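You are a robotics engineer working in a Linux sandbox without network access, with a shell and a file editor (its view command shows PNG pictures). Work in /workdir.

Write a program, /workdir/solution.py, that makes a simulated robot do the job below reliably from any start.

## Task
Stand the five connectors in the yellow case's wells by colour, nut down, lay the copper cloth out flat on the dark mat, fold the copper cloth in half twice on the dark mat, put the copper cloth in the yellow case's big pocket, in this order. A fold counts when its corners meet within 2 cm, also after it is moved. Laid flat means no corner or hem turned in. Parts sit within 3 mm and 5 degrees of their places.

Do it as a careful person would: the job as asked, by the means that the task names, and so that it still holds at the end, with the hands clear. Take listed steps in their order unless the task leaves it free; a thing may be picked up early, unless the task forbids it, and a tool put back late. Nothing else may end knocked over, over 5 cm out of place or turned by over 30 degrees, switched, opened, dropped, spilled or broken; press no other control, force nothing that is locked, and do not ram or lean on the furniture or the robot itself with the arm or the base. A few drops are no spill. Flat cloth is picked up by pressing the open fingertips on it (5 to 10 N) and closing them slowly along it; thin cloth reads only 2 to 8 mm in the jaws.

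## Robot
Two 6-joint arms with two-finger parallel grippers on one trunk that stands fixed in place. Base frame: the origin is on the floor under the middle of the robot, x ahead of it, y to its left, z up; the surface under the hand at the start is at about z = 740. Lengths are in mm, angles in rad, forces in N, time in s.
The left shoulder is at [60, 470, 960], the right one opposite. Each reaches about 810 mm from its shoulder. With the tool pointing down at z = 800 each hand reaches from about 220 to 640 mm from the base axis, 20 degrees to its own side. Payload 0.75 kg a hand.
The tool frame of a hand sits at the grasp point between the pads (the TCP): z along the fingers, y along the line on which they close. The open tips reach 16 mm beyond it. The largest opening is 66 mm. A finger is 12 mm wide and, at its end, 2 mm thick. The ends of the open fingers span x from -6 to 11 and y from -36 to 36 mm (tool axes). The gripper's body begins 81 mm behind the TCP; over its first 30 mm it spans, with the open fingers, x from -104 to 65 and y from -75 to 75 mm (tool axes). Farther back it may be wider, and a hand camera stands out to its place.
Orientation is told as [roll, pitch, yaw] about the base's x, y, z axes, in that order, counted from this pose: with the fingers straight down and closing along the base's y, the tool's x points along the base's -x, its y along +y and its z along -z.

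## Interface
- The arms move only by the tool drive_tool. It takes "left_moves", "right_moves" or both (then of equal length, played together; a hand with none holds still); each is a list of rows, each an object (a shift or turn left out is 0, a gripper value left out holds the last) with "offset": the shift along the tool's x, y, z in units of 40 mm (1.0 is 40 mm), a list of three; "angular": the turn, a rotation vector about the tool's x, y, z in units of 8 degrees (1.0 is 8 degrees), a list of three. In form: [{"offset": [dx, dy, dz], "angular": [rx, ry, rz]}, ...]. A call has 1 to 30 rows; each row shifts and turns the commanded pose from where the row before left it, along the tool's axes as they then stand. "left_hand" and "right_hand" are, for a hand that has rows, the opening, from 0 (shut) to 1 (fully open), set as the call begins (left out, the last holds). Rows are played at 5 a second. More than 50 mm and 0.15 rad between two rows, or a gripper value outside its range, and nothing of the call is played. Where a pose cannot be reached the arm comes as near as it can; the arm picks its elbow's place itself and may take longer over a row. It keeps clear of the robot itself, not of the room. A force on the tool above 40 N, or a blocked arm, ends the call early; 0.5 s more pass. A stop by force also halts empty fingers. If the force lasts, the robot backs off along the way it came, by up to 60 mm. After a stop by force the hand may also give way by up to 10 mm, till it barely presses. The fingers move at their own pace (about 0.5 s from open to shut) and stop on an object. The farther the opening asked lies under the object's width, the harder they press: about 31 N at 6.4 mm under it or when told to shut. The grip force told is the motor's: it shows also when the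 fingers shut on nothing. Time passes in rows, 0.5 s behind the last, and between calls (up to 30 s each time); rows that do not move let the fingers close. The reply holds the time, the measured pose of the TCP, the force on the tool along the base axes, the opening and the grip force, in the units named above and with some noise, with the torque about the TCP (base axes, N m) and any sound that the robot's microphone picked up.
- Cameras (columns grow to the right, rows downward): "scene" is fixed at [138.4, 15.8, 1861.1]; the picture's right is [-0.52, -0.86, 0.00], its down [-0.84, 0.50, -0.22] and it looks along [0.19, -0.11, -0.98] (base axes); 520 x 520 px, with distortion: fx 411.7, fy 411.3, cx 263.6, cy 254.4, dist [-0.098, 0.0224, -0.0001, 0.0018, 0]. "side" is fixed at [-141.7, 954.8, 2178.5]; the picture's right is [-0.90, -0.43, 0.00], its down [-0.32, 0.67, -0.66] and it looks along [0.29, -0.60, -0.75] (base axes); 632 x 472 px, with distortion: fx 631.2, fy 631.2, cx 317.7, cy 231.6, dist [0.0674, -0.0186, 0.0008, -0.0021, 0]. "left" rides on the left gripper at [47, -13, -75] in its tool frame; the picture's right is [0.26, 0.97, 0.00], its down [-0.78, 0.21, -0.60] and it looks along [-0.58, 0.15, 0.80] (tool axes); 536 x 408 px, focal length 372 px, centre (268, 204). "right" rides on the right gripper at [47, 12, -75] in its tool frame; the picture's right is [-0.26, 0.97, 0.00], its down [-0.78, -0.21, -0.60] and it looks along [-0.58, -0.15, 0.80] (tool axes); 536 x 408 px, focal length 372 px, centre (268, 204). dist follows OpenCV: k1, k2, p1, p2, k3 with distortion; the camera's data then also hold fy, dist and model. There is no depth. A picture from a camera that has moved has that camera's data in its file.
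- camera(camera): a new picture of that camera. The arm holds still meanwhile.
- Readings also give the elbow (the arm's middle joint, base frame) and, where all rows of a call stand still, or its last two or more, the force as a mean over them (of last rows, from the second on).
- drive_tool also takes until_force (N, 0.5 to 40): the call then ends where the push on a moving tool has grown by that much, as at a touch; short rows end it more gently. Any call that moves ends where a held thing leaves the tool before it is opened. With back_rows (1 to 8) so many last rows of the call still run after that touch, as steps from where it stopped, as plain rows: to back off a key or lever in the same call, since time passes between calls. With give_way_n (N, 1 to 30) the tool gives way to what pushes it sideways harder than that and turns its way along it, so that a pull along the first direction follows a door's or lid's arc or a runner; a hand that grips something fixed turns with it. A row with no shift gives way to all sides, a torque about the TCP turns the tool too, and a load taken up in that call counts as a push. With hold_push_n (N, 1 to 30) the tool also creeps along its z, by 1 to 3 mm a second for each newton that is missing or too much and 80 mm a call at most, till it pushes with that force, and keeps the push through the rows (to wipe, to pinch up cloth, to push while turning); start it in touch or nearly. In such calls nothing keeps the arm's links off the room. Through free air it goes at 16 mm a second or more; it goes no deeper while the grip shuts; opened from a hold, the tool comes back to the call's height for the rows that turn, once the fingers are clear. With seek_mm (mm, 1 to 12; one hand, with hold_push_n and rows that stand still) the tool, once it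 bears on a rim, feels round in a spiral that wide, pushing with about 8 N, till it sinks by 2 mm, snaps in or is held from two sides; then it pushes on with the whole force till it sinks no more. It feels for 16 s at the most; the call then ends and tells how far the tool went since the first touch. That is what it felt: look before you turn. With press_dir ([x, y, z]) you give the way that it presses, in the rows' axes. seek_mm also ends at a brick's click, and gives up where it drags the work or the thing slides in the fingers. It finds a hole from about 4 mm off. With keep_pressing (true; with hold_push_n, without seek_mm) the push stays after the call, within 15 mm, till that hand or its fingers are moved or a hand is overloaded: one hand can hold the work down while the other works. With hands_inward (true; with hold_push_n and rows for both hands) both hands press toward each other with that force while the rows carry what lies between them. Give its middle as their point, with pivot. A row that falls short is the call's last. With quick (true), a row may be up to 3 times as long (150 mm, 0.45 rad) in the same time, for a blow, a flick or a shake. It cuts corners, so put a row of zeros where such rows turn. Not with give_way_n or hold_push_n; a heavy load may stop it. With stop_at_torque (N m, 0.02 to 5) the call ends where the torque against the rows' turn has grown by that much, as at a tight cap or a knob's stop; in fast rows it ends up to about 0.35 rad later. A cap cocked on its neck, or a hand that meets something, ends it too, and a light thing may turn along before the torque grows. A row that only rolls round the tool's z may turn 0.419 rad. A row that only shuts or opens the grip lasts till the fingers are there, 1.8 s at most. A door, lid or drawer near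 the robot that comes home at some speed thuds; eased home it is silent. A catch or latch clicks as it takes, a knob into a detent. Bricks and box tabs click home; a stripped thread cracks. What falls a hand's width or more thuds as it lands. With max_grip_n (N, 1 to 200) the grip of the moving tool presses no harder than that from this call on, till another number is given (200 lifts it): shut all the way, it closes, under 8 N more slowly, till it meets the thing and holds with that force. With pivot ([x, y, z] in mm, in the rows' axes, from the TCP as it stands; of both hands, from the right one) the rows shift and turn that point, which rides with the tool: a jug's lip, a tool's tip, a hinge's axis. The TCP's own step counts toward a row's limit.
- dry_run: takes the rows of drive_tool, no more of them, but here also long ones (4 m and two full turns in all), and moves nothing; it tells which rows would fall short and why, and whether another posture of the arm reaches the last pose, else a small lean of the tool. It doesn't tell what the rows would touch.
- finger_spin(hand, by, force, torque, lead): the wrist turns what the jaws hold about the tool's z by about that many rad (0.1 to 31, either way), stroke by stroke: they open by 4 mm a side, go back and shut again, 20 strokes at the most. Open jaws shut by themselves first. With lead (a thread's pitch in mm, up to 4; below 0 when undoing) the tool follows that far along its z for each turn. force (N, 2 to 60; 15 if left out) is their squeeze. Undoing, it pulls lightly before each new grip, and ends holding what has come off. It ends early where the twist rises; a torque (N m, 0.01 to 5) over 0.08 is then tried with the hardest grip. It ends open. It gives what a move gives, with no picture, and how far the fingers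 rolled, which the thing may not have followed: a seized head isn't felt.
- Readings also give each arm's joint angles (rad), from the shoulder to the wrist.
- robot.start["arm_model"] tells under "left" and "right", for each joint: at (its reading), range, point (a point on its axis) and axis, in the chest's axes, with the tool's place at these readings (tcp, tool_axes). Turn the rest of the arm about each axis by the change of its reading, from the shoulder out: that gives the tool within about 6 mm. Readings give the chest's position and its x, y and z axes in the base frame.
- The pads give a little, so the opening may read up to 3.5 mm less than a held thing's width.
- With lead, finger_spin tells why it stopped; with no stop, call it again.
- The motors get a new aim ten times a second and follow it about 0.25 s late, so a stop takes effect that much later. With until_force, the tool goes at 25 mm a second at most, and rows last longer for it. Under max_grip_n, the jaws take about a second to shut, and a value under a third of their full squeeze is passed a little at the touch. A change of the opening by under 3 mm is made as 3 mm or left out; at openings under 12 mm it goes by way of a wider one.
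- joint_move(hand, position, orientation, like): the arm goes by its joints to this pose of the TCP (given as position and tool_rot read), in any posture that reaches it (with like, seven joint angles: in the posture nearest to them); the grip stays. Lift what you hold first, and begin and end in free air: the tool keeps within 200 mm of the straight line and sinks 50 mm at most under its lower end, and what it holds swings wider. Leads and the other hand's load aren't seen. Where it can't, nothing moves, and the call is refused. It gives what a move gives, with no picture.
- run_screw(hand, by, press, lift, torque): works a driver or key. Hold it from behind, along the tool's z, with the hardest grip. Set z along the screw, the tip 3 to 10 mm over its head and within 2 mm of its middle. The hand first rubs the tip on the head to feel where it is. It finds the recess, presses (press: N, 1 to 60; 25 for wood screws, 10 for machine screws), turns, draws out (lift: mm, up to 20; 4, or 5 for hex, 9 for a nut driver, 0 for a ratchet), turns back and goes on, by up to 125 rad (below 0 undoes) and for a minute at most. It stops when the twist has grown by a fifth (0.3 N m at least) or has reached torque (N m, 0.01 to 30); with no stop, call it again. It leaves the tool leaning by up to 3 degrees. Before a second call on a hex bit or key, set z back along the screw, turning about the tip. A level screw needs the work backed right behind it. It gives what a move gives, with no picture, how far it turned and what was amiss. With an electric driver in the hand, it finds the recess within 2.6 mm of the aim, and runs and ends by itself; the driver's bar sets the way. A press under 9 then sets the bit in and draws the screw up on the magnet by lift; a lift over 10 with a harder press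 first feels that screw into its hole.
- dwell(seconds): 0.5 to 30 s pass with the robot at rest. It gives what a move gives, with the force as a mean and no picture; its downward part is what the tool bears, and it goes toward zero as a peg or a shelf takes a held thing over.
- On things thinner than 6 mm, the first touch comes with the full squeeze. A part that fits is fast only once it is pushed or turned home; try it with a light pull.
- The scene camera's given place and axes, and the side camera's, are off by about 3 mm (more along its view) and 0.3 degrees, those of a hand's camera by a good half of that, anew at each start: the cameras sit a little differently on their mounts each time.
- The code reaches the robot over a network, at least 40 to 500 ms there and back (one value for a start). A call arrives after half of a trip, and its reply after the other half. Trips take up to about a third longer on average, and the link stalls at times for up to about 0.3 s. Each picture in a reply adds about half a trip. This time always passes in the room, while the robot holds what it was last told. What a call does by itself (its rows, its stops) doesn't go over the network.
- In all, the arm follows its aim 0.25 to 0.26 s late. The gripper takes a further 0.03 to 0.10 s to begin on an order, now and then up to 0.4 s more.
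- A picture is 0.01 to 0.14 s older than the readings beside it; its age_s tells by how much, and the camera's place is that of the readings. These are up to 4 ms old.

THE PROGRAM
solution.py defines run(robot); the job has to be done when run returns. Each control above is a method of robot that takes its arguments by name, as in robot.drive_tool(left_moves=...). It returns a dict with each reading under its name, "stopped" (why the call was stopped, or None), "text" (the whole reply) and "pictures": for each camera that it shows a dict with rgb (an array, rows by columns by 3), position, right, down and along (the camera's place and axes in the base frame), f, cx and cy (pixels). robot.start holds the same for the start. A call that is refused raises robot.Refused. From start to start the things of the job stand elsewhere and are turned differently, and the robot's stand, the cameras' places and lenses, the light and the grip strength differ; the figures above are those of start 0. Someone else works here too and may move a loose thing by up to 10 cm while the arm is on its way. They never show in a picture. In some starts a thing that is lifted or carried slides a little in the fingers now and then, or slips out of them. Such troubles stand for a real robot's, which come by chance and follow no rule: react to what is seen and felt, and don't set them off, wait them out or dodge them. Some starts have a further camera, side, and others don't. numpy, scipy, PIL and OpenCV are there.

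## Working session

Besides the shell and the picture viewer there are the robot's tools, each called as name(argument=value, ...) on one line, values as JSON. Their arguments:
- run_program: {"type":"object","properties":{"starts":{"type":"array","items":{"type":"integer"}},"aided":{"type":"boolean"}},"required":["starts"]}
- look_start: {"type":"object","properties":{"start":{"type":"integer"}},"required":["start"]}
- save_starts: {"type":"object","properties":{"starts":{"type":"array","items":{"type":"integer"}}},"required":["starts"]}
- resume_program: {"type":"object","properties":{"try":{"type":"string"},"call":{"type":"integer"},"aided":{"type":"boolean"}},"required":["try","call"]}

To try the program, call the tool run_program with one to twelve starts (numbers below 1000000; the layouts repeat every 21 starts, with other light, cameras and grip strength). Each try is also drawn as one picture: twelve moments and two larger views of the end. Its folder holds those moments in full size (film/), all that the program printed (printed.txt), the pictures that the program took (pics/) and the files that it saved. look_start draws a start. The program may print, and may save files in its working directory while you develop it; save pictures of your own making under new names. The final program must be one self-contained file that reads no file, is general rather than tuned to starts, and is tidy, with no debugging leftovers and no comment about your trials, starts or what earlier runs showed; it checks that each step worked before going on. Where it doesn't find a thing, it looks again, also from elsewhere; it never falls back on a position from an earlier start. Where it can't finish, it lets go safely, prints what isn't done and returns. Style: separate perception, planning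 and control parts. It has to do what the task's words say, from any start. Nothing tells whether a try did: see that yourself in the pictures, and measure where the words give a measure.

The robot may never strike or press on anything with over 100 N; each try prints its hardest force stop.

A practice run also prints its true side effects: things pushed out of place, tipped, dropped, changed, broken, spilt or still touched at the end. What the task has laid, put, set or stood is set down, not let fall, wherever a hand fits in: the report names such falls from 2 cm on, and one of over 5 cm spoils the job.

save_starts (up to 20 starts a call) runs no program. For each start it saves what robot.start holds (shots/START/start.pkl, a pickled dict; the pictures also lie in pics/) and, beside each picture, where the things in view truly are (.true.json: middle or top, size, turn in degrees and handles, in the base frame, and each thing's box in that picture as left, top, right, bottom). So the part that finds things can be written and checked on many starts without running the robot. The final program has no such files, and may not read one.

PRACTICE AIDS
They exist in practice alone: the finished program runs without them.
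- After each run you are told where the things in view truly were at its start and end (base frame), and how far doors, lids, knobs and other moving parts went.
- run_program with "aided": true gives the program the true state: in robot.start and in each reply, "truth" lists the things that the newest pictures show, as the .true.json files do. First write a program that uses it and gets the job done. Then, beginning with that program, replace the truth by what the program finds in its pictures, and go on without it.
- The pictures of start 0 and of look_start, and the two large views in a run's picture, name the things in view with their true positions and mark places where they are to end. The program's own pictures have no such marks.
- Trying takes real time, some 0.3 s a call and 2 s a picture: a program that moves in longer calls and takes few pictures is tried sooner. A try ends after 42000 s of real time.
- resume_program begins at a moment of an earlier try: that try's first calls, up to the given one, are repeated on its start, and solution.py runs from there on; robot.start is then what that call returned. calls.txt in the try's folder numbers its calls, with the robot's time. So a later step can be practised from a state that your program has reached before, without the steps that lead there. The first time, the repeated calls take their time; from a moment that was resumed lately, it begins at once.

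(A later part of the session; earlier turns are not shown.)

```bash
cd /workdir; cat src/30_connectors.py src/35_cloth.py src/40_planning.py
```

```text
# ======================================================================================
# Perception: the connectors
# ======================================================================================

ANY = none_of()
NUT = [(0, 10), (18, 10)]


class Connector:
    """A connector's shape, in a frame with its origin under the nut and z along it.

    body and cap are stacks of circles (height, radius): the coloured part and the metal end.
    """

    # How far a fit may turn and shift it, in its own axes. Lying, its x points up.
    STANDING = np.array([1e-4, 1e-4, 1e-4, 10, 10, 1e-2])
    SEATED = np.array([0.01, 0.01, 1e-4, 0.7, 0.7, 10])
    HELD = np.array([0.008, 0.015, 1e-4, 1.0, 1.0, 3])
    LYING = np.array([0.3, 0.06, 1e-4, 1.0, 10, 10])

    def __init__(self, name, body, cap, grip_height, side_height):
        self.name, self.label = name, COLOUR[name]
        self.body, self.cap = np.array(body, float), cap
        self.grip_height, self.side_height = grip_height, side_height
        self.length = max(height for height, _ in body + cap)
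        self.radius = self.body[:, 1].max()

    @staticmethod
    def upright(where):
        return where[2, 2] > 0.9

    def middle(self, where):
        return moved(where, self.side_height * UP)

    @staticmethod
    def silhouette(view, where, circles, count):
        """Points round a stack as the camera sees it, their ways outward and along, and its hull."""
        ring = way(np.arange(40) * np.pi / 20).T
        points = np.vstack([at_height(ring * radius, height) for height, radius in circles])
        pixels = view.project(moved(where, points)).astype(np.float32)
        hull = cv2.convexHull(pixels, returnPoints=False)[:, 0]
        closed = np.r_[hull, hull[0]]
        steps = np.diff(pixels[closed], axis=0)
        run = np.r_[0, np.cumsum(norm(steps))]
        stations = (np.arange(count) + 0.5) / count * run[-1]
        rim = np.stack([np.interp(stations, run, points[closed, k]) for k in range(3)], 1)
        normals = -left_of(unit(steps[np.searchsorted(run, stations) - 1]))
        to_own = view.frame[:3, :2].T @ where[:3, :3]
        return rim, normals @ to_own, left_of(normals) @ to_own, pixels[hull]

    def outline(self, view, where):
        """The edges that show in this view, in the connector's own frame."""
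        if self.label == WHITE:
            stacks = [(self.body, 60, any_of(WHITE, SLATE), ANY)]
        else:
            stacks = [(self.body, 60, any_of(self.label), none_of(self.label))]
        stacks += [(self.cap, 40, none_of(self.label), ANY)] if self.cap else []
        stacks += [] if self.upright(where) else [(NUT, 40, none_of(self.label), none_of(self.label))]
        stacks.sort(key=lambda stack: norm(moved(where, np.mean(stack[0], 0)[0] * UP) - view.eye))
        parts, nearer = [], []
        for circles, count, inside, outside in stacks:
            *edges, hull = self.silhouette(view, where, circles, count)
            pixels = view.project(moved(where, edges[0]))
            free = [all(cv2.pointPolygonTest(other, tuple(p), True) < -2 for other in nearer) for p in pixels]
            parts.append(Outline(*edges, inside, outside)[np.array(free)])
            nearer.append(hull)
        return sum(parts[1:], parts[0])

    def fit(self, view, where, spread, reaches=(5, 3)):
        """Fits the connector's frame to the picture. Gives it and the share of edges that agree."""
        pivot = frame(np.eye(3), self.side_height * UP)
        outline = self.outline(view, where)

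        def place(x):
            return where @ pivot @ twist(x) @ np.linalg.inv(pivot)

        fit = fit_outline(view, lambda x: (outline.moved(place(x)), view.frame), np.zeros(6),
                          spread, reaches)
        if not fit or not self.filled(view, place(fit[0])):
            return where, 0.0
        where = place(fit[0])
        return where, self.outline(view, where).moved(where).agreeing(view).mean()

    def filled(self, view, where):
        """Whether the inside of its body's picture shows its colour."""
        rim = self.silhouette(view, where, self.body, 24)[0]
        inner = rim.mean(0) + np.linspace(0.2, 0.85, 5)[:, None, None] * (rim - rim.mean(0))
        pixels = view.project(moved(where, inner))
        own = view.shows(pixels, any_of(self.label)).mean()
        fitting = view.shows(pixels, any_of(self.label, WHITE, SLATE, DARK)).mean()
        return own > (0.15 if self.cap else 0.35) and fitting > 0.75

    def held(self, view, expected):
        """Its frame in the tool's, from the frame in which it was last seen there."""
        before = view.tool @ expected
        slides = np.arange(-12, 6.1, 0.5)[:, None] * UP
        best, best_share = before, 0.0
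        for tilt in np.arange(-15, 16, 3) * DEG:
            pivot = frame(np.eye(3), (self.grip_height - 8) * UP)
            where = before @ pivot @ twist(np.r_[0, tilt, 0, 0, 0, 0]) @ np.linalg.inv(pivot)
            shares = self.outline(view, where).moved(where).shares(view, slides, 0.6)
            shares = shares - 0.004 * norm(slides) - 0.5 * abs(tilt)
            if shares.max() > best_share:
                best, best_share = frame(np.eye(3), slides[shares.argmax()]) @ where, shares.max()
        where, share = self.fit(view, best, self.HELD)
        return np.linalg.inv(view.tool) @ where, share

    def patches(self, view):
        """Pixels in the middle of patches of this colour and about this width."""
        closing = np.ones((7, 7) if self.label == WHITE else (3, 3))
        mask = cv2.morphologyEx((view.labels == self.label).astype(np.uint8), cv2.MORPH_CLOSE, closing)
        depth = cv2.distanceTransform(np.pad(mask, 1), cv2.DIST_L2, 5)[1:-1, 1:-1]
        rows, columns = np.nonzero((depth == ndimage.maximum_filter(depth, 15)) & (depth > 1.3))
        pixels = np.c_[columns, rows]
        places = view.on_plane(pixels, CASE_RIM_Z)
        widths = depth[rows, columns] * ((places - view.eye) @ view.frame[:3, 2]) / view.focal[0]
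        least = 0.55 if self.label == WHITE else 0.12
        fitting = (widths > least * self.radius) & (widths < 1.8 * self.radius) & BENCH.holds(places)
        kept = []
        for k in sorted(np.flatnonzero(fitting), key=lambda k: -widths[k]):
            if all(norm(places[k] - places[other]) > 15 for other in kept):
                kept.append(k)
        return pixels[kept[:6]]

    def guesses(self, view, pixel, mat, case):
        """Frames in which it could stand or lie behind that pixel, each with its search's reach."""
        height = self.body[:, 0].mean() if self.label == GREEN else self.side_height
        for level in (TABLE_Z, RING_Z):
            for above in (height, self.radius):
                xy = view.on_plane(pixel, level + above)[:2]
                floor = support_z(xy, mat, case)
                if abs(floor - level) > 10 or norm(unplaced(case, xy) - (-110, 0)) > 420:
                    continue
                if above == height:
                    yield frame(np.eye(3), at_height(xy, floor)), 21
                    continue
                for angle in np.arange(0, 360, 12) * DEG:
                    axis = at_height(way(angle), 0.0)
                    axes = np.c_[UP, np.cross(axis, UP), axis]
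                    yield frame(axes, at_height(xy, floor + above) - self.side_height * axis), 6 if self.cap else 12

    def find(self, view, mat, case):
        """Its frame, standing or lying about, and the share of its edges that show; or None."""
        found = []
        for pixel in self.patches(view):
            tried = {True: [], False: []}
            for where, reach in self.guesses(view, pixel, mat, case):
                shift, share = self.outline(view, where).moved(where).best_shift(view, reach, 1.5)
                tried[self.upright(where)].append((share, frame(np.eye(3), shift) @ where))
            for upright, guesses in tried.items():
                for share, where in sorted(guesses, key=lambda guess: -guess[0])[:3]:
                    if share > 0.35:
                        found.append(self.fit(view, where, self.STANDING if upright else self.LYING))
        best = max(found, key=lambda fit: fit[1], default=(None, 0))
        return best if best[1] > 0.55 else None

    def in_well(self, view, well):
        """Its frame if it stands on the floor of the well at that place, else None."""
        where, share = self.fit(view, frame(np.eye(3), at_height(well, WELL_FLOOR_Z)), self.SEATED, (6, 4, 3))
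        print("   well", self.name, where[:3, 3] - at_height(well, WELL_FLOOR_Z), "%.2f" % share)
        return where if share > 0.5 and abs(where[2, 3] - WELL_FLOOR_Z) < 4 else None


SLEEVE, PLUG_END = [(27.2, 10), (46, 10), (47, 9)], [(47, 8), (56.5, 8)]
CONNECTORS = {c.name: c for c in (
    Connector("white", [(30, 16), (56.6, 16)], [], 50, 44),
    Connector("blue", SLEEVE, PLUG_END, 48, 37),
    Connector("orange", SLEEVE, PLUG_END, 48, 37),
    Connector("red", SLEEVE, PLUG_END, 48, 37),
    Connector("green", [(18.7, 8.5), (40, 8.4), (76, 6), (79, 5.2), (80, 4)], [], 48, 35))}


# ======================================================================================
# Perception: the cloth
# ======================================================================================

TABLE = Plan((150, -660), (740, 640), 1.5)


class Tip:
    """A pointed place on the cloth's outline.

    flaw is how far it is from a square corner, rise how high it stands over the table.
    """

    def __init__(self, xy, outward, flaw=0.0, rise=0.0):
        self.xy, self.outward, self.flaw, self.rise = np.asarray(xy, float), unit(outward), flaw, rise

    def shifted(self, by):
        return Tip(self.xy + by, self.outward, self.flaw, self.rise)

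    def flat(self):
        """The tip as it would lie if it were not raised."""
        return Tip(self.xy + min(self.rise ** 2 / 40, self.rise) * self.outward, self.outward, self.flaw)


def copper_map(view, grid, z):
    """Where on a grid of points at that height the picture shows copper cloth."""
    pixels = view.project(at_height(grid, z))
    chroma = view.sample(view.chroma, pixels)
    redness = chroma[..., 0] - 0.45 * chroma[..., 1]
    seen = view.shows(pixels, none_of(DARK, RED, YELLOW))
    slate = ndimage.maximum_filter(view.labels == SLATE, 7)
    mask = seen & (redness > np.where(view.pick(slate, pixels, False), 0.14, 0.17))
    return cv2.morphologyEx(mask.astype(np.uint8), cv2.MORPH_OPEN, np.ones((3, 3)))


class Shape:
    """The cloth's outline from above, as points STEP mm apart, anticlockwise."""

    STEP = 2.0

    def __init__(self, contour):
        if cv2.contourArea(contour.astype(np.float32), True) < 0:
            contour = contour[::-1]
        contour = ndimage.gaussian_filter1d(contour, 1.2, axis=0, mode="wrap")
        closed = np.vstack([contour, contour[:1]])
        run = np.r_[0, np.cumsum(norm(np.diff(closed, axis=0)))]
        stations = np.arange(0, run[-1], self.STEP)
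        self.points = np.stack([np.interp(stations, run, closed[:, k]) for k in (0, 1)], 1)
        moments = cv2.moments(self.points.astype(np.float32))
        self.share = moments["m00"] / CLOTH_SIDE ** 2
        self.middle = np.array([moments["m10"], moments["m01"]]) / moments["m00"]

    @staticmethod
    def seen_in(view):
        """The largest patch of cloth on the table, or None."""
        contours, _ = cv2.findContours(copper_map(view, TABLE.xy, MAT_Z + 2), cv2.RETR_EXTERNAL, cv2.CHAIN_APPROX_NONE)
        largest = max(contours, key=cv2.contourArea, default=None)
        if largest is None or cv2.contourArea(largest) * TABLE.cell ** 2 < 0.05 * CLOTH_SIDE ** 2:
            return None
        return Shape(TABLE.to_xy(largest[:, 0]))

    def stretch(self, index, first, last):
        """The points from first to last mm along the outline from a point."""
        steps = np.arange(round(first / self.STEP), round(last / self.STEP) + 1)
        return self.points[(index + steps) % len(self.points)]

    def tip_at(self, index, leg=40):
        legs = [self.stretch(index, -leg, -8)[::-1], self.stretch(index, 8, leg)]
        ways = [unit(part[-4:].mean(0) - part[:4].mean(0)) for part in legs]
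        bends = [np.abs((part - part.mean(0)) @ left_of(along)).max() for part, along in zip(legs, ways)]
        angle = wrap(heading(ways[0]) - heading(ways[1]) - np.pi) + np.pi
        normals = left_of(np.array(ways))
        point = self.points[index]
        offsets = [(part.mean(0) - point) @ normal for part, normal in zip(legs, normals)]
        blunt = norm(np.linalg.lstsq(normals, offsets, rcond=0.1)[0])
        flaw = sum(bends) + max(0.0, blunt - 3) + 20 * abs(angle - np.pi / 2)
        outward = unit(point - self.stretch(index, -24, 24).mean(0))
        return Tip(point + 2.5 * outward, outward, flaw)

    def tips(self):
        """All pointed places, the most like a corner first."""
        before, after = (np.roll(self.points, k, 0) for k in (8, -8))
        bulge = ((self.points - before) * -left_of(unit(after - before))).sum(1)
        peaks = (bulge == ndimage.maximum_filter1d(bulge, 15, mode="wrap")) & (bulge > 4)
        return sorted((self.tip_at(index) for index in np.flatnonzero(peaks)), key=lambda tip: tip.flaw)

    def farthest(self, direction):
        return self.tip_at(int((self.points @ direction).argmax()))

    def ends(self):
        """The two tips that lie farthest apart."""
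        apart = norm(self.points[:, None] - self.points[None])
        return [self.tip_at(index) for index in np.unravel_index(apart.argmax(), apart.shape)]

    def apex(self, ends):
        """The tip farthest from the line through the ends, and how far that is."""
        across = left_of(unit(ends[0].xy - ends[1].xy))
        heights = (self.points - ends[0].xy) @ across
        index = np.abs(heights).argmax()
        return self.tip_at(int(index)), abs(heights[index])

    def box(self):
        """The corners of the tightest rectangle round it, anticlockwise."""
        corners = cv2.boxPoints(cv2.minAreaRect(self.points.astype(np.float32))).astype(float)
        return corners[np.argsort(heading((corners - corners.mean(0)).T))]

    def corners(self):
        """The tips toward the rectangle's corners."""
        box = self.box()
        return [self.farthest(unit(box[k] - box[k - 1]) + unit(box[k] - box[k - 3])) for k in range(4)]

    def frame(self):
        """Where the outer lines of its four sides meet, anticlockwise from the near right."""
        box = self.box()
        normals, offsets = [], []
        for a, b in zip(np.roll(box, 1, 0), box):
            along = unit(b - a)
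            run, depth = (self.points - a) @ along, (self.points - a) @ left_of(along)
            near = (depth < 45) & (np.abs(run / norm(b - a) - 0.5) < 0.38)
            run, depth, line = run[near], depth[near], np.zeros(2)
            for slack in (20, 10, 5, 3, 3) * int(near.sum() > 10):
                miss = depth - np.polyval(line, run)
                line = np.polyfit(run, depth, 1, w=1 / np.hypot(1, np.maximum(miss, -0.3 * miss) * 2 / slack))
            normals.append(left_of(along) - line[0] * along)
            offsets.append(normals[-1] @ a + line[1])
        return np.array([np.linalg.solve([normals[k], normals[k - 3]], [offsets[k], offsets[k - 3]]) for k in range(4)])

    def beyond(self, xy):
        """How far a point lies outside the outline (below 0: inside)."""
        return -cv2.pointPolygonTest(self.points.astype(np.float32), (float(xy[0]), float(xy[1])), True)

    def dents(self, least):
        """Places where the outline falls short of its frame by more than that, the deepest first."""
        corners = self.frame()
        border = np.vstack([np.linspace(a, b, 40, endpoint=False) for a, b in zip(corners, np.roll(corners, -1, 0))])
        depths = np.array([self.beyond(xy) for xy in border])
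        dents = []
        for k in np.argsort(-depths):
            if depths[k] > least and all(norm(border[k] - dent.xy) > 65 for dent in dents):
                inner = self.points[norm(self.points - border[k]) < depths[k] + 2].mean(0)
                dents.append(Tip(inner, border[k] - inner, flaw=depths[k]))
        return dents


def corner_tips(corners):
    """The tips of a four-sided frame."""
    return [Tip(corners[k], unit(corners[k] - corners[k - 1]) + unit(corners[k] - corners[k - 3])) for k in range(4)]


def side_lengths(corners):
    return norm(np.roll(corners, -1, 0) - corners)


def tip_near(view, tip, z, slack):
    """The tip as a hand's camera shows it from close by; None if it isn't within slack."""
    plan = Plan(tip.xy - 25 - slack, tip.xy + 25 + slack, 0.75)
    offsets = plan.xy[copper_map(view, plan.xy, z + tip.rise) > 0] - tip.xy
    along, across = offsets @ tip.outward, offsets @ left_of(tip.outward)
    near = (np.abs(across) < max(16, 0.7 * slack)) & (along > -10 - slack)
    if near.sum() < 40:
        return None
    reach = along[near] - 0.15 * np.abs(across[near])
    offset = offsets[near][reach > reach.max() - 0.8].mean(0)
    return tip.shifted(offset) if norm(offset) < slack else None


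def tip_in_space(inner, outer, tip, z, slack):
    """The tip with its rise, from a view from over the cloth and one from over the tip."""
    first, second = (tip_near(view, Tip(tip.xy, tip.outward, tip.flaw), z, slack) for view in (inner, outer))
    if first is None or second is None:
        return second
    slopes = [(seen.xy - view.eye[:2]) / (view.eye[2] - z) for seen, view in ((first, inner), (second, outer))]
    rise = np.clip((first.xy - second.xy) @ tip.outward / ((slopes[0] - slopes[1]) @ tip.outward), 0, 30)
    return Tip(second.xy - rise * slopes[1], tip.outward, tip.flaw, rise)


# ======================================================================================
# Planning
# ======================================================================================

def finger_room(p, gap, posts):
    """The least distance from the fingers, which widen upward, to posts [x, y, top, radius]."""
    rise = posts[:, 2] - (p[2] - TIP)
    posts, rise = posts[rise > -3], np.maximum(rise[rise > -3], 0)
    x, y = np.abs(unplaced(p[[0, 1, 3]], posts)).T
    beside = np.maximum(x - 10 - 0.3 * rise, 0)
    behind = np.maximum(np.maximum(y - gap / 2 - 3 - 0.22 * rise, gap / 2 - y), 0)
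    return np.min(np.hypot(beside, behind) - posts[:, 3], initial=100.0)


def roomy_pose(arm, xy, z, gap, posts, liked_yaw):
    """The upright pose there that leaves the fingers most room among the posts."""
    poses = [pose(xy, z, yaw) for yaw in arm.bearing(xy) + np.arange(-100, 101, 5) * DEG]
    poses.sort(key=lambda p: 2 * abs(p[3] - liked_yaw) - min(finger_room(p, gap, posts), 16))
    for p in poses:
        if all(arm.joints_for(raised(p, dz)) is not None for dz in (0, 100)):
            return p
    return None


def pinch_pose(arm, tip, z, depth, tilt=0.0, liked_lean=0.0):
    """Fingers that close on the tip's outward line, depth mm inside it, the outer one lower by tilt.

    Both fingertips have to bear, so the hand may only lean across that line, on which it then
    sets their lower edges. Where that is not enough to reach, the line is turned.
    """
    xy = tip.xy - depth * tip.outward
    bearing = arm.bearing(xy)
    swing = wrap(heading(tip.outward) + np.pi / 2 - bearing, np.pi)
    for share in np.arange(1, -0.01, -0.05):
        yaw = bearing + share * swing
        closing = left_of(way(yaw)) * np.sign(left_of(way(yaw)) @ tip.outward)
        for lean in sorted(np.arange(-0.36, 0.76, 0.03), key=lambda lean: abs(lean - liked_lean)):
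            edge = FINGER_HALF * np.clip(lean / 0.1, -1, 1)
            p = by_tips(pose(xy + edge * way(yaw), z + edge * np.sin(lean), yaw, lean * way(yaw) - tilt * closing))
            if arm.takes(p) and arm.joints_for(raised(p, 55)) is not None:
                return p
    return None


def pinch_cost(arm, tip):
    """How awkward the tip is for this arm, in rad of leaning and turning."""
    p = pinch_pose(arm, tip, MAT_Z, 11)
    if p is None:
        return np.inf
    return norm(p[4:]) + 2 * abs(way(p[3]) @ tip.outward)


def share_out(arms, tips):
    """Gives two tips to the hands. Returns how awkward that is, and which hand takes which."""
    spots = dict(zip(HANDS, sorted(tips, key=lambda tip: -tip.xy[1])))
    across = unit(spots["left"].xy - spots["right"].xy)[1]
    return sum(pinch_cost(arms[hand], spots[hand]) for hand in HANDS) + 1 - across, spots


def turns_over(spots, shape):
    """Whether cloth that is lifted by these tips and drawn toward the robot lands on its other face."""
    return left_of(spots["left"].xy - spots["right"].xy) @ (shape.middle - spots["right"].xy) > 0


def best_edge(arms, pairs, shape):
    """Of pairs of neighbouring corners, the one to lay the cloth by. Turning it over undoes curls."""
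    def cost(pair):
        awkward, spots = share_out(arms, pair)
        return 10 * awkward + pair[0].flaw + pair[1].flaw - 10 * turns_over(spots, shape)

    return share_out(arms, min(pairs, key=cost))[1]


def best_tip(arm, shape):
    """The tip of a heap that looks most like a free corner; None if the arm reaches none."""
    costs = {tip: tip.flaw + 8 * pinch_cost(arm, tip) + 0.1 * tip.xy.sum() for tip in shape.tips()[:6]}
    return min((tip for tip in costs if np.isfinite(costs[tip])), key=costs.get, default=None)


def cloth_place(mat):
    """Where the middle of the flat cloth should be: on the mat, and in good reach of both hands."""
    return np.array([np.clip(446, mat[0] - 32, mat[0] + 25), np.clip(40, mat[1] - 30, mat[1] + 30)])


def is_square(shape):
    """Whether all of the cloth lies open, but for its corners."""
    return shape.share > 0.94 and side_lengths(shape.frame()).min() > CLOTH_SIDE - 16


def lies_ready(shape, mat):
    """Whether the open cloth lies on the mat, straight and in reach."""
    corners = shape.frame()
    askew = heading(corners[1] + corners[2] - corners[0] - corners[3])
    return (np.abs(unplaced(mat, corners)).max() < MAT_HALF + 2 and abs(askew) < 10 * DEG
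            and norm(shape.middle - cloth_place(mat)) < 35 and corners[:, 0].min() > 262)
```

```bash
cd /workdir; cat src/50_control.py src/60_survey.py src/70_seating.py
```

```text
# ======================================================================================
# Control: the robot's calls, in true poses
# ======================================================================================

OUT_OF_REACH = "out of reach"


class Rig:
    """Moves the hands and takes pictures, with the arms' errors taken out."""

    MAX_ROWS = 30

    def __init__(self, robot):
        self.robot = robot
        self.readings = {key: value for key, value in robot.start.items() if key != "pictures"}
        chest = np.array(self.readings["chest position"])
        self.arms = {hand: Arm(self.readings["arm_model"][hand], chest) for hand in HANDS}
        self.aims = {hand: self.read_frame(hand) for hand in HANDS}
        self.tones = {}
        self.scene_twist = np.zeros(6)

    def call(self, control, **arguments):
        reply = getattr(self.robot, control)(**arguments)
        self.readings.update({key: value for key, value in reply.items() if key != "pictures"})
        return reply

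    def joints(self, hand):
        return np.array(self.readings[hand + "_joint angles"])[Arm.JOINTS]

    def read_frame(self, hand):
        rotation = Rotation.from_euler("xyz", self.readings[hand + "_tool_rot"]).as_matrix()
        return frame(rotation @ FINGERS_DOWN, self.readings[hand + "_position"])

    def tool(self, hand):
        return self.arms[hand].correction(self.joints(hand)) @ self.read_frame(hand)

    def pose(self, hand):
        tool = self.tool(hand)
        return pose_of(tool, self.arms[hand].bearing(tool[:3, 3]) - self.joints(hand)[5] * self.arms[hand].roll_sign)

    def lag(self, hand):
        """The twist from where the hand was told to be to where it is."""
        step = np.linalg.inv(self.aims[hand]) @ self.read_frame(hand)
        return np.r_[rotvec_of(step[:3, :3]), step[:3, 3]]

    def gap(self, hand):
        return self.readings[hand + "_finger_gap"]

    def force(self, hand):
        return np.array(self.readings[hand + "_wrist_force"])

    def look(self, camera):
        view = View(self.call("camera", camera=camera)["pictures"][camera], self.tones.get(camera))
        if camera in HANDS:
            view.joints, view.tool, view.gap = self.joints(camera), self.tool(camera), self.gap(camera)
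            view.frame = self.arms[camera].true_camera(view.joints, view.read_frame)
        else:
            view.frame = view.read_frame @ twist(self.scene_twist)
        return view

    def rows(self, hand, poses, start, longest=1.0):
        """Rows that lead from the read frame start through the true poses."""
        arm, q, rows = self.arms[hand], self.joints(hand), []
        for p in poses:
            solved = arm.joints_for(p, 0.0)
            q = q if solved is None else solved
            goal = np.linalg.inv(arm.correction(q)) @ frame_of(p)
            step = np.linalg.inv(start) @ goal
            shift, rotvec = step[:3, 3], rotvec_of(step[:3, :3])
            shift = shift * min(1.0, longest * 49 / max(norm(shift), 1e-9))
            rotvec = rotvec * min(1.0, longest * 0.148 / max(norm(rotvec), 1e-9))
            rows.append(np.r_[rotvec, shift])
            start = start @ twist(rows[-1])
        return rows

    @staticmethod
    def moves(rows):
        return {hand + "_moves": [{"offset": (s[3:] / 40).tolist(), "angular": (s[:3] / (8 * DEG)).tolist()}
                                  for s in steps] for hand, steps in rows.items()}

    def drive(self, rows, gaps=None, **options):
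        """Plays rows (hand: list of twists in the tool's axes). Gives why it stopped, or None."""
        count = len(next(iter(rows.values())))
        for first in range(0, count, self.MAX_ROWS):
            part = {hand: steps[first:first + self.MAX_ROWS] for hand, steps in rows.items()}
            arguments = self.moves(part)
            if first == 0:
                arguments.update({hand + "_hand": float(gap / FULL_GAP) for hand, gap in (gaps or {}).items()})
            reply = self.call("drive_tool", **arguments, **options)
            stopped = reply["stopped"] or (OUT_OF_REACH if OUT_OF_REACH in reply["text"] else None)
            for hand, steps in part.items():
                for step in steps:
                    self.aims[hand] = self.aims[hand] @ twist(step)
                if stopped or "hold_push_n" in options or norm(self.lag(hand)[3:]) > 25:
                    self.aims[hand] = self.read_frame(hand)
            if stopped:
                return stopped
        return None

    def glide(self, paths, pace=35.0, gaps=None, rest=0, heed=0.2, **options):
        """Leads the hands through their poses (hand: list of poses), pace mm a row.

        heed: the share of the joints' present lag that the way makes up for.
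        """
        paths = {hand: [self.pose(hand), *path] for hand, path in paths.items()}
        legs = {hand: list(zip(path, path[1:])) for hand, path in paths.items()}
        poses = {hand: [] for hand in paths}
        for leg in zip(*legs.values()):
            count = max(max(norm(b[:3] - a[:3]) / pace, norm(b[3:] - a[3:]) / min(0.125, pace / 150))
                        for a, b in leg)
            count = max(1, int(np.ceil(count - 0.2)))
            for hand, (a, b) in zip(paths, leg):
                poses[hand] += [a + (b - a) * (k + 1) / count for k in range(count)]
        for hand in paths:
            self.aims[hand] = self.aims[hand] @ twist(heed * self.lag(hand))
        rows = {hand: self.rows(hand, poses[hand], self.aims[hand]) + [np.zeros(6)] * rest
                for hand in paths}
        return self.drive(rows, gaps, **options)

    def settle(self, goals, **options):
        """A short step to the goals (hand: pose) that makes up for the joints' present lag."""
        if self.glide({hand: [goal] for hand, goal in goals.items()}, pace=5, heed=0.75, **options):
            raise Setback("the way is blocked")

    def descend(self, goals, heights, offset=raised, **options):
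        """Comes down on the goals step by step. The joints keep turning one way, so their lag is steady."""
        for height in heights:
            self.settle({hand: offset(goal, height) for hand, goal in goals.items()}, **options)

    def still(self, hands, count, gaps=None, **options):
        return self.drive({hand: [np.zeros(6)] * count for hand in hands}, gaps, **options)


# ======================================================================================
# The job
# ======================================================================================

PARK = {"left": pose((170, 690), 1020, 0.6), "right": pose((170, -690), 1020, -0.6)}

# Places from which the hands look at the landmarks: offset, height, yaw, lean (degrees).
SURVEY_VIEWS = {
    "right": [("case", (-170, 0), 1030, 0, (0, 0)), ("case", (-120, 0), 880, 0, (0, 0)),
              ("case", (-100, 60), 900, -55, (0, 0)), ("case", (-60, -20), 960, 10, (-22, 0)),
              ("case", (-110, -70), 900, 65, (0, 0)), ("mat", (-130, -200), 1000, 45, (0, 0)),
              ("mat", (-110, -60), 900, 130, (10, 15)), ("mat", (-60, -70), 940, 55, (12, 16)),
              ("mat", (60, -120), 890, -40, (20, 15))],
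    "left": [("mat", (-160, 140), 1030, -40, (0, 0)), ("mat", (-100, 200), 900, 0, (0, 0)),
             ("mat", (60, 170), 870, 5, (22, -12)), ("mat", (-60, 50), 950, -80, (10, -20)),
             ("mat", (-120, -30), 890, -90, (12, -30)), ("mat", (-110, 130), 890, -140, (0, 0)),
             ("mat", (-130, 150), 880, 100, (0, 0))],
}


class Job:
    def __init__(self, robot):
        self.rig = Rig(robot)
        self.mat = self.case = None
        self.touch = np.array([2.0, 2.0])

    def park(self, *hands):
        rig = self.rig
        paths = {}
        for hand in hands:
            now = rig.pose(hand)
            if norm(now[:3] - PARK[hand][:3]) > 40:
                clear = now if now[2] > 900 else rig.arms[hand].reaching(now[:2], 890, now[3], now[4:])
                paths[hand] = [clear, PARK[hand]]
        if paths:
            rig.glide(paths, pace=45)

    def find_landmarks(self):
        """Finds the mat and the case again, with the hands out of the scene camera's way."""
        self.park(*HANDS)
        scene = self.rig.look("scene")
        mat, case = find_mat(scene), find_case(scene)
        if mat is not None and norm(mat[:2] - self.mat[:2]) > 4:
            self.mat = mat
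        if case is not None:
            self.case = case
        return scene

    def survey(self):
        """Finds the mat and the case, and measures each arm's errors against them."""
        rig = self.rig
        self.park(*HANDS)
        scene = rig.look("scene")
        self.mat = find_mat(scene)
        rig.tones["scene"] = scene.tone_on(self.mat)
        scene.set_tone(rig.tones["scene"])
        self.case = find_case(scene)
        survey = Survey(rig.arms, self.mat, self.case)
        survey.add("scene", scene, 0.9 * DEG)
        for hand in HANDS:
            for count, (landmark, offset, z, yaw, lean) in enumerate(SURVEY_VIEWS[hand]):
                goal = pose(getattr(survey, landmark)[:2] + offset, z, yaw * DEG, np.array(lean) * DEG)
                if rig.arms[hand].joints_for(goal) is None:
                    print("unreachable", hand, count)
                    continue
                rig.glide({hand: [goal]}, pace=45, rest=1)
                view = rig.look(hand)
                tone = None if hand in rig.tones else view.tone_on(survey.mat)
                if tone:
                    rig.tones[hand] = tone
                    view.set_tone(tone)
                if survey.add(hand, view, (9 if count == 0 else 2.7) * DEG):
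                    survey.solve()
            self.park(hand)
        self.mat, self.case, rig.scene_twist = survey.mat, survey.case, survey.scene_twist


class Seating:
    """Stands the connectors in their wells with the right hand."""

    HAND = "right"
    CLEAR_Z = 842.0
    # Places to look from: offset in the case's frame, yaw (degrees).
    LOOKOUTS = [((-215, 50), 0), ((-200, -130), 0), ((-110, -190), -20), ((-170, -30), -60),
                ((-170, -30), 60), ((-230, 110), 50), ((-210, -220), -40), ((-20, -170), 20),
                ((-90, 20), 0), ((-150, 170), 20)]

    def __init__(self, job):
        self.job, self.rig, self.arm = job, job.rig, job.rig.arms[self.HAND]
        self.standing = {}
        self.seated = set()

    def well(self, connector):
        return placed(self.job.case, WELLS[connector.name])

    def posts(self, but):
        """What stands in the fingers' way, as rows of [x, y, top, radius]."""
        wall = placed(self.job.case, CASE_OUTLINE.points[CASE_OUTLINE.rim])
        posts = [[*point, 0.0] for point in wall]
        for name, other in CONNECTORS.items():
            if other is not but and name in self.seated:
                posts.append([*self.well(other), WELL_FLOOR_Z + other.length, other.radius])
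            elif other is not but and name in self.standing:
                posts.append([*self.standing[name][0], TABLE_Z + other.length, other.radius])
        return np.array(posts)

    def go_over(self, goal, **options):
        """Goes to a pose above everything on the table, rising first."""
        now = self.rig.pose(self.HAND)
        if self.rig.glide({self.HAND: [raised(now, max(0, min(goal[2], 900) - now[2])), goal]}, rest=1, **options):
            raise Setback("the hand was stopped on its way")

    def seat_seen(self, view, connector):
        """Whether the picture shows the connector standing on the floor of its well."""
        aim = frame(np.eye(3), at_height(self.well(connector), WELL_FLOOR_Z))
        where, share = connector.fit(view, aim, connector.SEATED, (6, 4, 3))
        print("   seat", connector.name, where[:3, 3] - aim[:3, 3], where[:2, 2] / DEG, share, connector.filled(view, where))
        return share > 0.5 and norm(where[:3, 3] - aim[:3, 3]) < 6 and connector.filled(view, where) > 0.8

    def look_round(self):
        """Looks from one place after another till all loose connectors are found."""
        self.standing = {}
        for offset, yaw in self.LOOKOUTS:
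            goal = self.arm.reaching(placed(self.job.case, offset), 980, yaw * DEG)
            if goal is None:
                continue
            self.go_over(goal, pace=45, gaps={self.HAND: FULL_GAP})
            view = self.rig.look(self.HAND)
            for name in set(CONNECTORS) - self.seated:
                found = CONNECTORS[name].find_standing(view, self.job.case)
                if found and found[1] > self.standing.get(name, (None, 0))[1]:
                    self.standing[name] = found
            if len(self.standing) + len(self.seated) == len(CONNECTORS):
                break
        print("standing", self.standing)

    def spot(self, connector):
        """Looks again at a standing connector and gives its place."""
        found = connector.find_standing(self.rig.look(self.HAND), self.job.case)
        if not found:
            raise Setback(f"the {connector.name} connector is not where it was")
        self.standing[connector.name] = found
        return found[0]

    def pick_up(self, connector):
        """Grips the standing connector. Gives its frame in the tool's."""
        rig, hand, gap = self.rig, self.HAND, 2 * connector.radius + 18
        xy, z = self.standing[connector.name][0], TABLE_Z + connector.grip_height
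        for _ in range(4):
            grip = roomy_pose(self.arm, xy, z, gap, self.posts(connector), self.arm.bearing(xy))
            if grip is None:
                raise Setback(f"the {connector.name} connector is out of reach")
            self.go_over(raised(grip, self.CLEAR_Z + TIP + 10 - z), pace=40, gaps={hand: FULL_GAP})
            xy = self.spot(connector)
            if norm(xy - grip[:2]) < 6:
                break
        over_top = connector.length + TIP + 12 - connector.grip_height
        grip[:2] = xy
        rig.glide({hand: [raised(grip, over_top + 10)]}, pace=12, gaps={hand: gap}, heed=0.5)
        rig.descend({hand: grip}, [over_top])
        xy = self.spot(connector)
        if norm(xy - grip[:2]) > 6:
            raise Setback(f"the {connector.name} connector has been moved")
        grip[:2] = xy
        rig.descend({hand: grip}, np.linspace(over_top, 0, 5)[1:])
        print("  grip", connector.name, "yaw %.0f room %.0f" % (grip[3] / DEG, finger_room(grip, gap, self.posts(connector))), (rig.pose(hand) - grip)[:3])
        rig.still([hand], 4, gaps={hand: 0})
        tool = rig.tool(hand)
        held = frame(np.linalg.inv(tool[:3, :3]) @ turn(grip[3] * UP), moved(np.linalg.inv(tool), at_height(xy, TABLE_Z)))
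        held[1, 3] = 0
        del self.standing[connector.name]
        return self.held_frame(connector, rig.look(hand), held)

    def held_frame(self, connector, view, expected):
        """Where the connector now sits in the tool's frame."""
        if self.rig.gap(self.HAND) < connector.radius:
            raise Setback(f"the {connector.name} connector is not in the fingers")
        where, share = connector.fit(view, view.tool @ expected, connector.HELD, (25, 12, 6, 3))
        held = np.linalg.inv(view.tool) @ where
        print("   held", held[:3, 3], held[:2, 2] / DEG, "was", expected[:3, 3], "share %.2f" % share, "gap", self.rig.gap(self.HAND))
        return held if share > 0.35 else expected

    def over_well(self, connector, held, yaw):
        """The hand's pose that has the nut upright at the mouth of the well."""
        mouth = frame(turn(yaw * UP), at_height(self.well(connector), RING_Z))
        return pose_of(mouth @ np.linalg.inv(held), yaw)

    def depth(self, held):
        return RING_Z - (self.rig.tool(self.HAND) @ held)[2, 3]

    def aim_at_well(self, connector, held):
        """Looks at the well and the connector. Gives its frame in the tool's, or None if the case is gone."""
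        view = self.rig.look(self.HAND)
        held = self.held_frame(connector, view, held)
        case = case_near(view, self.job.case)
        if case is None:
            return None
        print("   case", placed(case, WELLS[connector.name]) - self.well(connector), (case[2] - self.job.case[2]) / DEG)
        self.job.case = case
        return held

    def put_in(self, connector, held):
        """Carries the connector to its well and lowers it to the floor."""
        rig, hand, gap = self.rig, self.HAND, 2 * connector.radius + 12
        for attempt in range(6):
            z = WELL_FLOOR_Z + connector.grip_height
            room = roomy_pose(self.arm, self.well(connector), z, gap, self.posts(connector), rig.pose(hand)[3])
            if room is None:
                raise Setback("the wells are out of reach")
            self.go_over(raised(self.over_well(connector, held, room[3]), self.CLEAR_Z - RING_Z), pace=25)
            for heights in ([], [34, 26, 19], [13, 8, 3]):
                rig.descend({hand: self.over_well(connector, held, room[3])}, heights)
                seen = self.aim_at_well(connector, held)
                if seen is None:
                    break
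                held = seen
            if seen is None:
                self.go_over(raised(rig.pose(hand), 60))
                self.job.find_landmarks()
                continue
            mouth = self.over_well(connector, held, room[3])
            print("  mouth", (rig.pose(hand) - mouth)[:3], (rig.pose(hand) - mouth)[3:] / DEG)
            rig.descend({hand: mouth}, [-3])
            print("  in", (rig.pose(hand) - mouth)[:3], rig.force(hand))
            if self.press_home(held):
                rig.still([hand], 3, gaps={hand: gap})
                return
        raise Setback(f"the {connector.name} connector does not go into its well")

    def press_home(self, held):
        """Pushes down lightly till the nut sinks no more. Gives whether it is on the well's floor."""
        depth, stalls = self.depth(held), 0
        for _ in range(8):
            self.rig.still([self.HAND], 5, hold_push_n=5)
            before, depth = depth, self.depth(held)
            print("   push depth %.1f" % depth, self.rig.force(self.HAND))
            stalls = stalls + 1 if depth - before < 1 else 0
            if stalls >= (1 if depth > 19 else 2):
                break
        return depth > 17

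    def seat(self, connector):
        self.put_in(connector, self.pick_up(connector))
        now = self.rig.pose(self.HAND)
        self.rig.glide({self.HAND: [raised(now, 25), raised(now, self.CLEAR_Z + TIP + 10 - now[2])]}, pace=12, rest=1)
        if self.seat_seen(self.rig.look(self.HAND), connector):
            self.seated.add(connector.name)
        else:
            raise Setback(f"the {connector.name} connector does not stand in its well")

    def run(self):
        """Gives the names of the connectors that could not be seated."""
        self.look_round()
        for _ in range(12):
            waiting = [c for name, c in CONNECTORS.items() if name in self.standing]
            if not waiting:
                break
            try:
                self.seat(waiting[0])
            except Setback as setback:
                print("SETBACK", setback)
                self.look_round()
        return sorted(set(CONNECTORS) - self.seated)
```

```bash
cd /workdir; cat runs/054_start12/log.txt | cut -c1-260; ls runs/054_start12/pics | tail -30; cat dev/t33.py; cat dev/t34.py; nproc
```

```text
resumed ('051_start12', 103) 210.1 210.1
[104] SHAPE 1.032/0.98 len 460 h 226 true [[286,-156,750],[607,-148,743],[608,166,748],[285,160,747]]
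      frame [[286,-166],[612,-153],[616,165],[288,164]] [327,318,329,330] ['Tip([291,-159],-130,f8)', 'Tip([607,-148],-42,f6)']
      MEET xy 316 xyz 316
[104] HALVE 
   hems [0,-3] [0,2]
   touch 42 l miss[1,-1,1] at[453,150] yaw -91 lean 0 r miss[2,2,-1] at[451,-144] yaw 89 lean 0
   [115] down l g41.9 at[453,150,2]  | r g41.6 at[451,-144,0] 
   [119] shut l g2.3 at[454,149,2]  | r g2.2 at[452,-142,1] 
[121] hang t=240 gaps 2.3 2.1 ([[547, -160, 759], [552, -154, 764], [563, 164, 759], [540, 154, 758]], 0.1, 920.0)
[124] low t=245 gaps 2.2 2.1 ([[481, -162, 743], [483, -156, 744], [481, 164, 748], [480, 159, 743]], 0.49, 781.0)
[131] SHAPE 0.524/0.5 len 368 h 142 true [[467,-162,743],[469,-156,744],[464,164,748],[464,160,743]]
      frame [[313,-166],[477,-166],[475,165],[309,158]] [164,331,166,324] ['Tip([469,-161],-33,f9)', 'Tip([469,161],38,f7)']
      MEET xy 6 xyz 6
[131] QUARTER 
   hems [0,0]
   touch 42 r miss[2,1,1] at[475,1] yaw 1 lean 17
   peeled [-6,-6,0]
   hems [2,0] [-1,0]
   touch 42 l miss[1,-1,3] at[328,-5] yaw 1 lean 36 r miss[3,1,0] at[480,1] yaw 1 lean 19
   [154] down l g42.3 at[328,-5,8]  | r g42.4 at[480,1,3] 
   [158] shut l g5.5 at[330,-10,8]  | r g1.8 at[483,0,3] 
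[160] hang t=306 gaps 1.9 1.8 ([[474, 102, 753], [456, 97, 754], [465, 127, 757], [473, 110, 755]], 0.08, 914.0)
[163] low t=311 gaps 1.9 1.7 ([[475, 25, 744], [468, 16, 743], [478, 27, 749], [482, 25, 744]], 0.24, 777.0)
  [168] text: ["left hand out of reach, approached as far as the arm can: row 3 (row 3: the arm would meet the robot's body; short by 11.0 mm and 0.0 rad)"]
  [169] text: ["left hand out of reach, approached as far as the arm can: row 1 (row 1: the arm would meet the robot's body; short by 40.0 mm and 0.0 rad)"]
[170] SHAPE 0.271/0.25 len 232 h 117 true [[473,11,744],[469,1,743],[472,11,749],[477,11,745]]
      frame [[316,-149],[477,-158],[482,16],[312,16]] [161,174,170,165] ['Tip([476,10],46,f8)', 'Tip([321,-143],-130,f7)', 'Tip([472,-153],-41,f7)', 'Tip([316,11],128,f7)']
      MEET xy 13 xyz 13
152_left.json
152_left.png
160_scene.json
160_scene.png
162_right.json
162_right.png
169_right.json
169_right.png
172_right.json
172_right.png
175_left.json
175_left.png
176_right.json
176_right.png
184_left.json
184_left.png
185_right.json
185_right.png
188_left.json
188_left.png
189_right.json
189_right.png
192_scene.json
192_scene.png
193_side.json
193_side.png
195_left.json
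195_left.png
202_scene.json
202_scene.png
from lib import *
# t33.py prefix STAGE starts.. : pictures from a stage on
import re
ims=[]; n=int(sys.argv[3])
for s in sys.argv[4:]:
    run='%s_start%s'%(sys.argv[1],s); m=re.search(r'\[(\d+)\] '+sys.argv[2],open('/workdir/runs/'+run+'/log.txt').read())
    vs=views(run,lambda d:d['call']>=int(m.group(1)))[:n]; row=[]
    for v in vs:
        if v.camera=='scene':
            t=[t for t in v.info['truth'] if 'cloth' in t['name']][0]; c=np.array(t['own_corners'],float); sh=Shape.seen_in(v)
            r=max(125,np.ptp(sh.points,axis=0).max()/2+20); pl=Plan(sh.middle-r,sh.middle+r,r/110); im=np.clip(ortho(v,pl)*1.5,0,255).astype(np.uint8)
            for k in c: cv2.circle(im,tuple(np.rint(pl.to_cells(k)).astype(int)),2,(0,255,0),1)
            im=up(im)
        else: im=cv2.resize(np.clip(v.rgb*1.4,0,255).astype(np.uint8)[:340,70:470],(260,221),interpolation=cv2.INTER_AREA)
        row.append(txt(im,'%s %s%d %s'%(s,v.camera[0],v.call,v.info.get('tag',''))))
    ims+=row+[np.zeros((9,9,3))]*(n-len(row))
sheet(ims,n)
exec(open('t22.py').read().split("for mat,a in")[0])
def trace(*a): pass
def tell(*a): pass
def _wrap(*a,**k): pass
exec(open(sys.argv[1]).read()); hem_near=lambda v,s,z:s; print=lambda *a:None if str(a[0]).startswith("   h") or str(a[0]).startswith("   p") else sys.stdout.write(" ".join(map(str,a))+"\n"); I=str
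for mat,a in (((430,-30),0),((480,-80),3),((480,20),-3)):
    j=Job.__new__(Job); j.rig=FakeRig(); j.mat=np.r_[mat,0.]; j.case=j.rig.case=j.mat+(5,-345,0); j.touch=np.array([2.,2.]); c=cloth_place(j.mat)
    F=Halving(j); sq=rect(c,322,322,a)
    for name,f in (('F1',lambda:F.halve(sq)),('F2',lambda:F.quarter(rect((388,c[1]),163,324,0))),('W',lambda:F.stow(rect((385,-20),163,163,a)))):
        j.rig.P=dict(PARK); j.rig.log=[]; j.rig.q={}; F.held={}
        try: f()
        except Setback as e: print('SETBACK',e)
        L=j.rig.log
        if L: print(mat,a,name,'room',min(l[0] for l in L),'bad',sum(l[1] for l in L),'jump',max(l[2] for l in L),'posts',min(l[3] for l in L))
        if name+str(mat[1]) in sys.argv[1:]:
            for l in L: print('    ',str(l).replace(' ',''))
2
```

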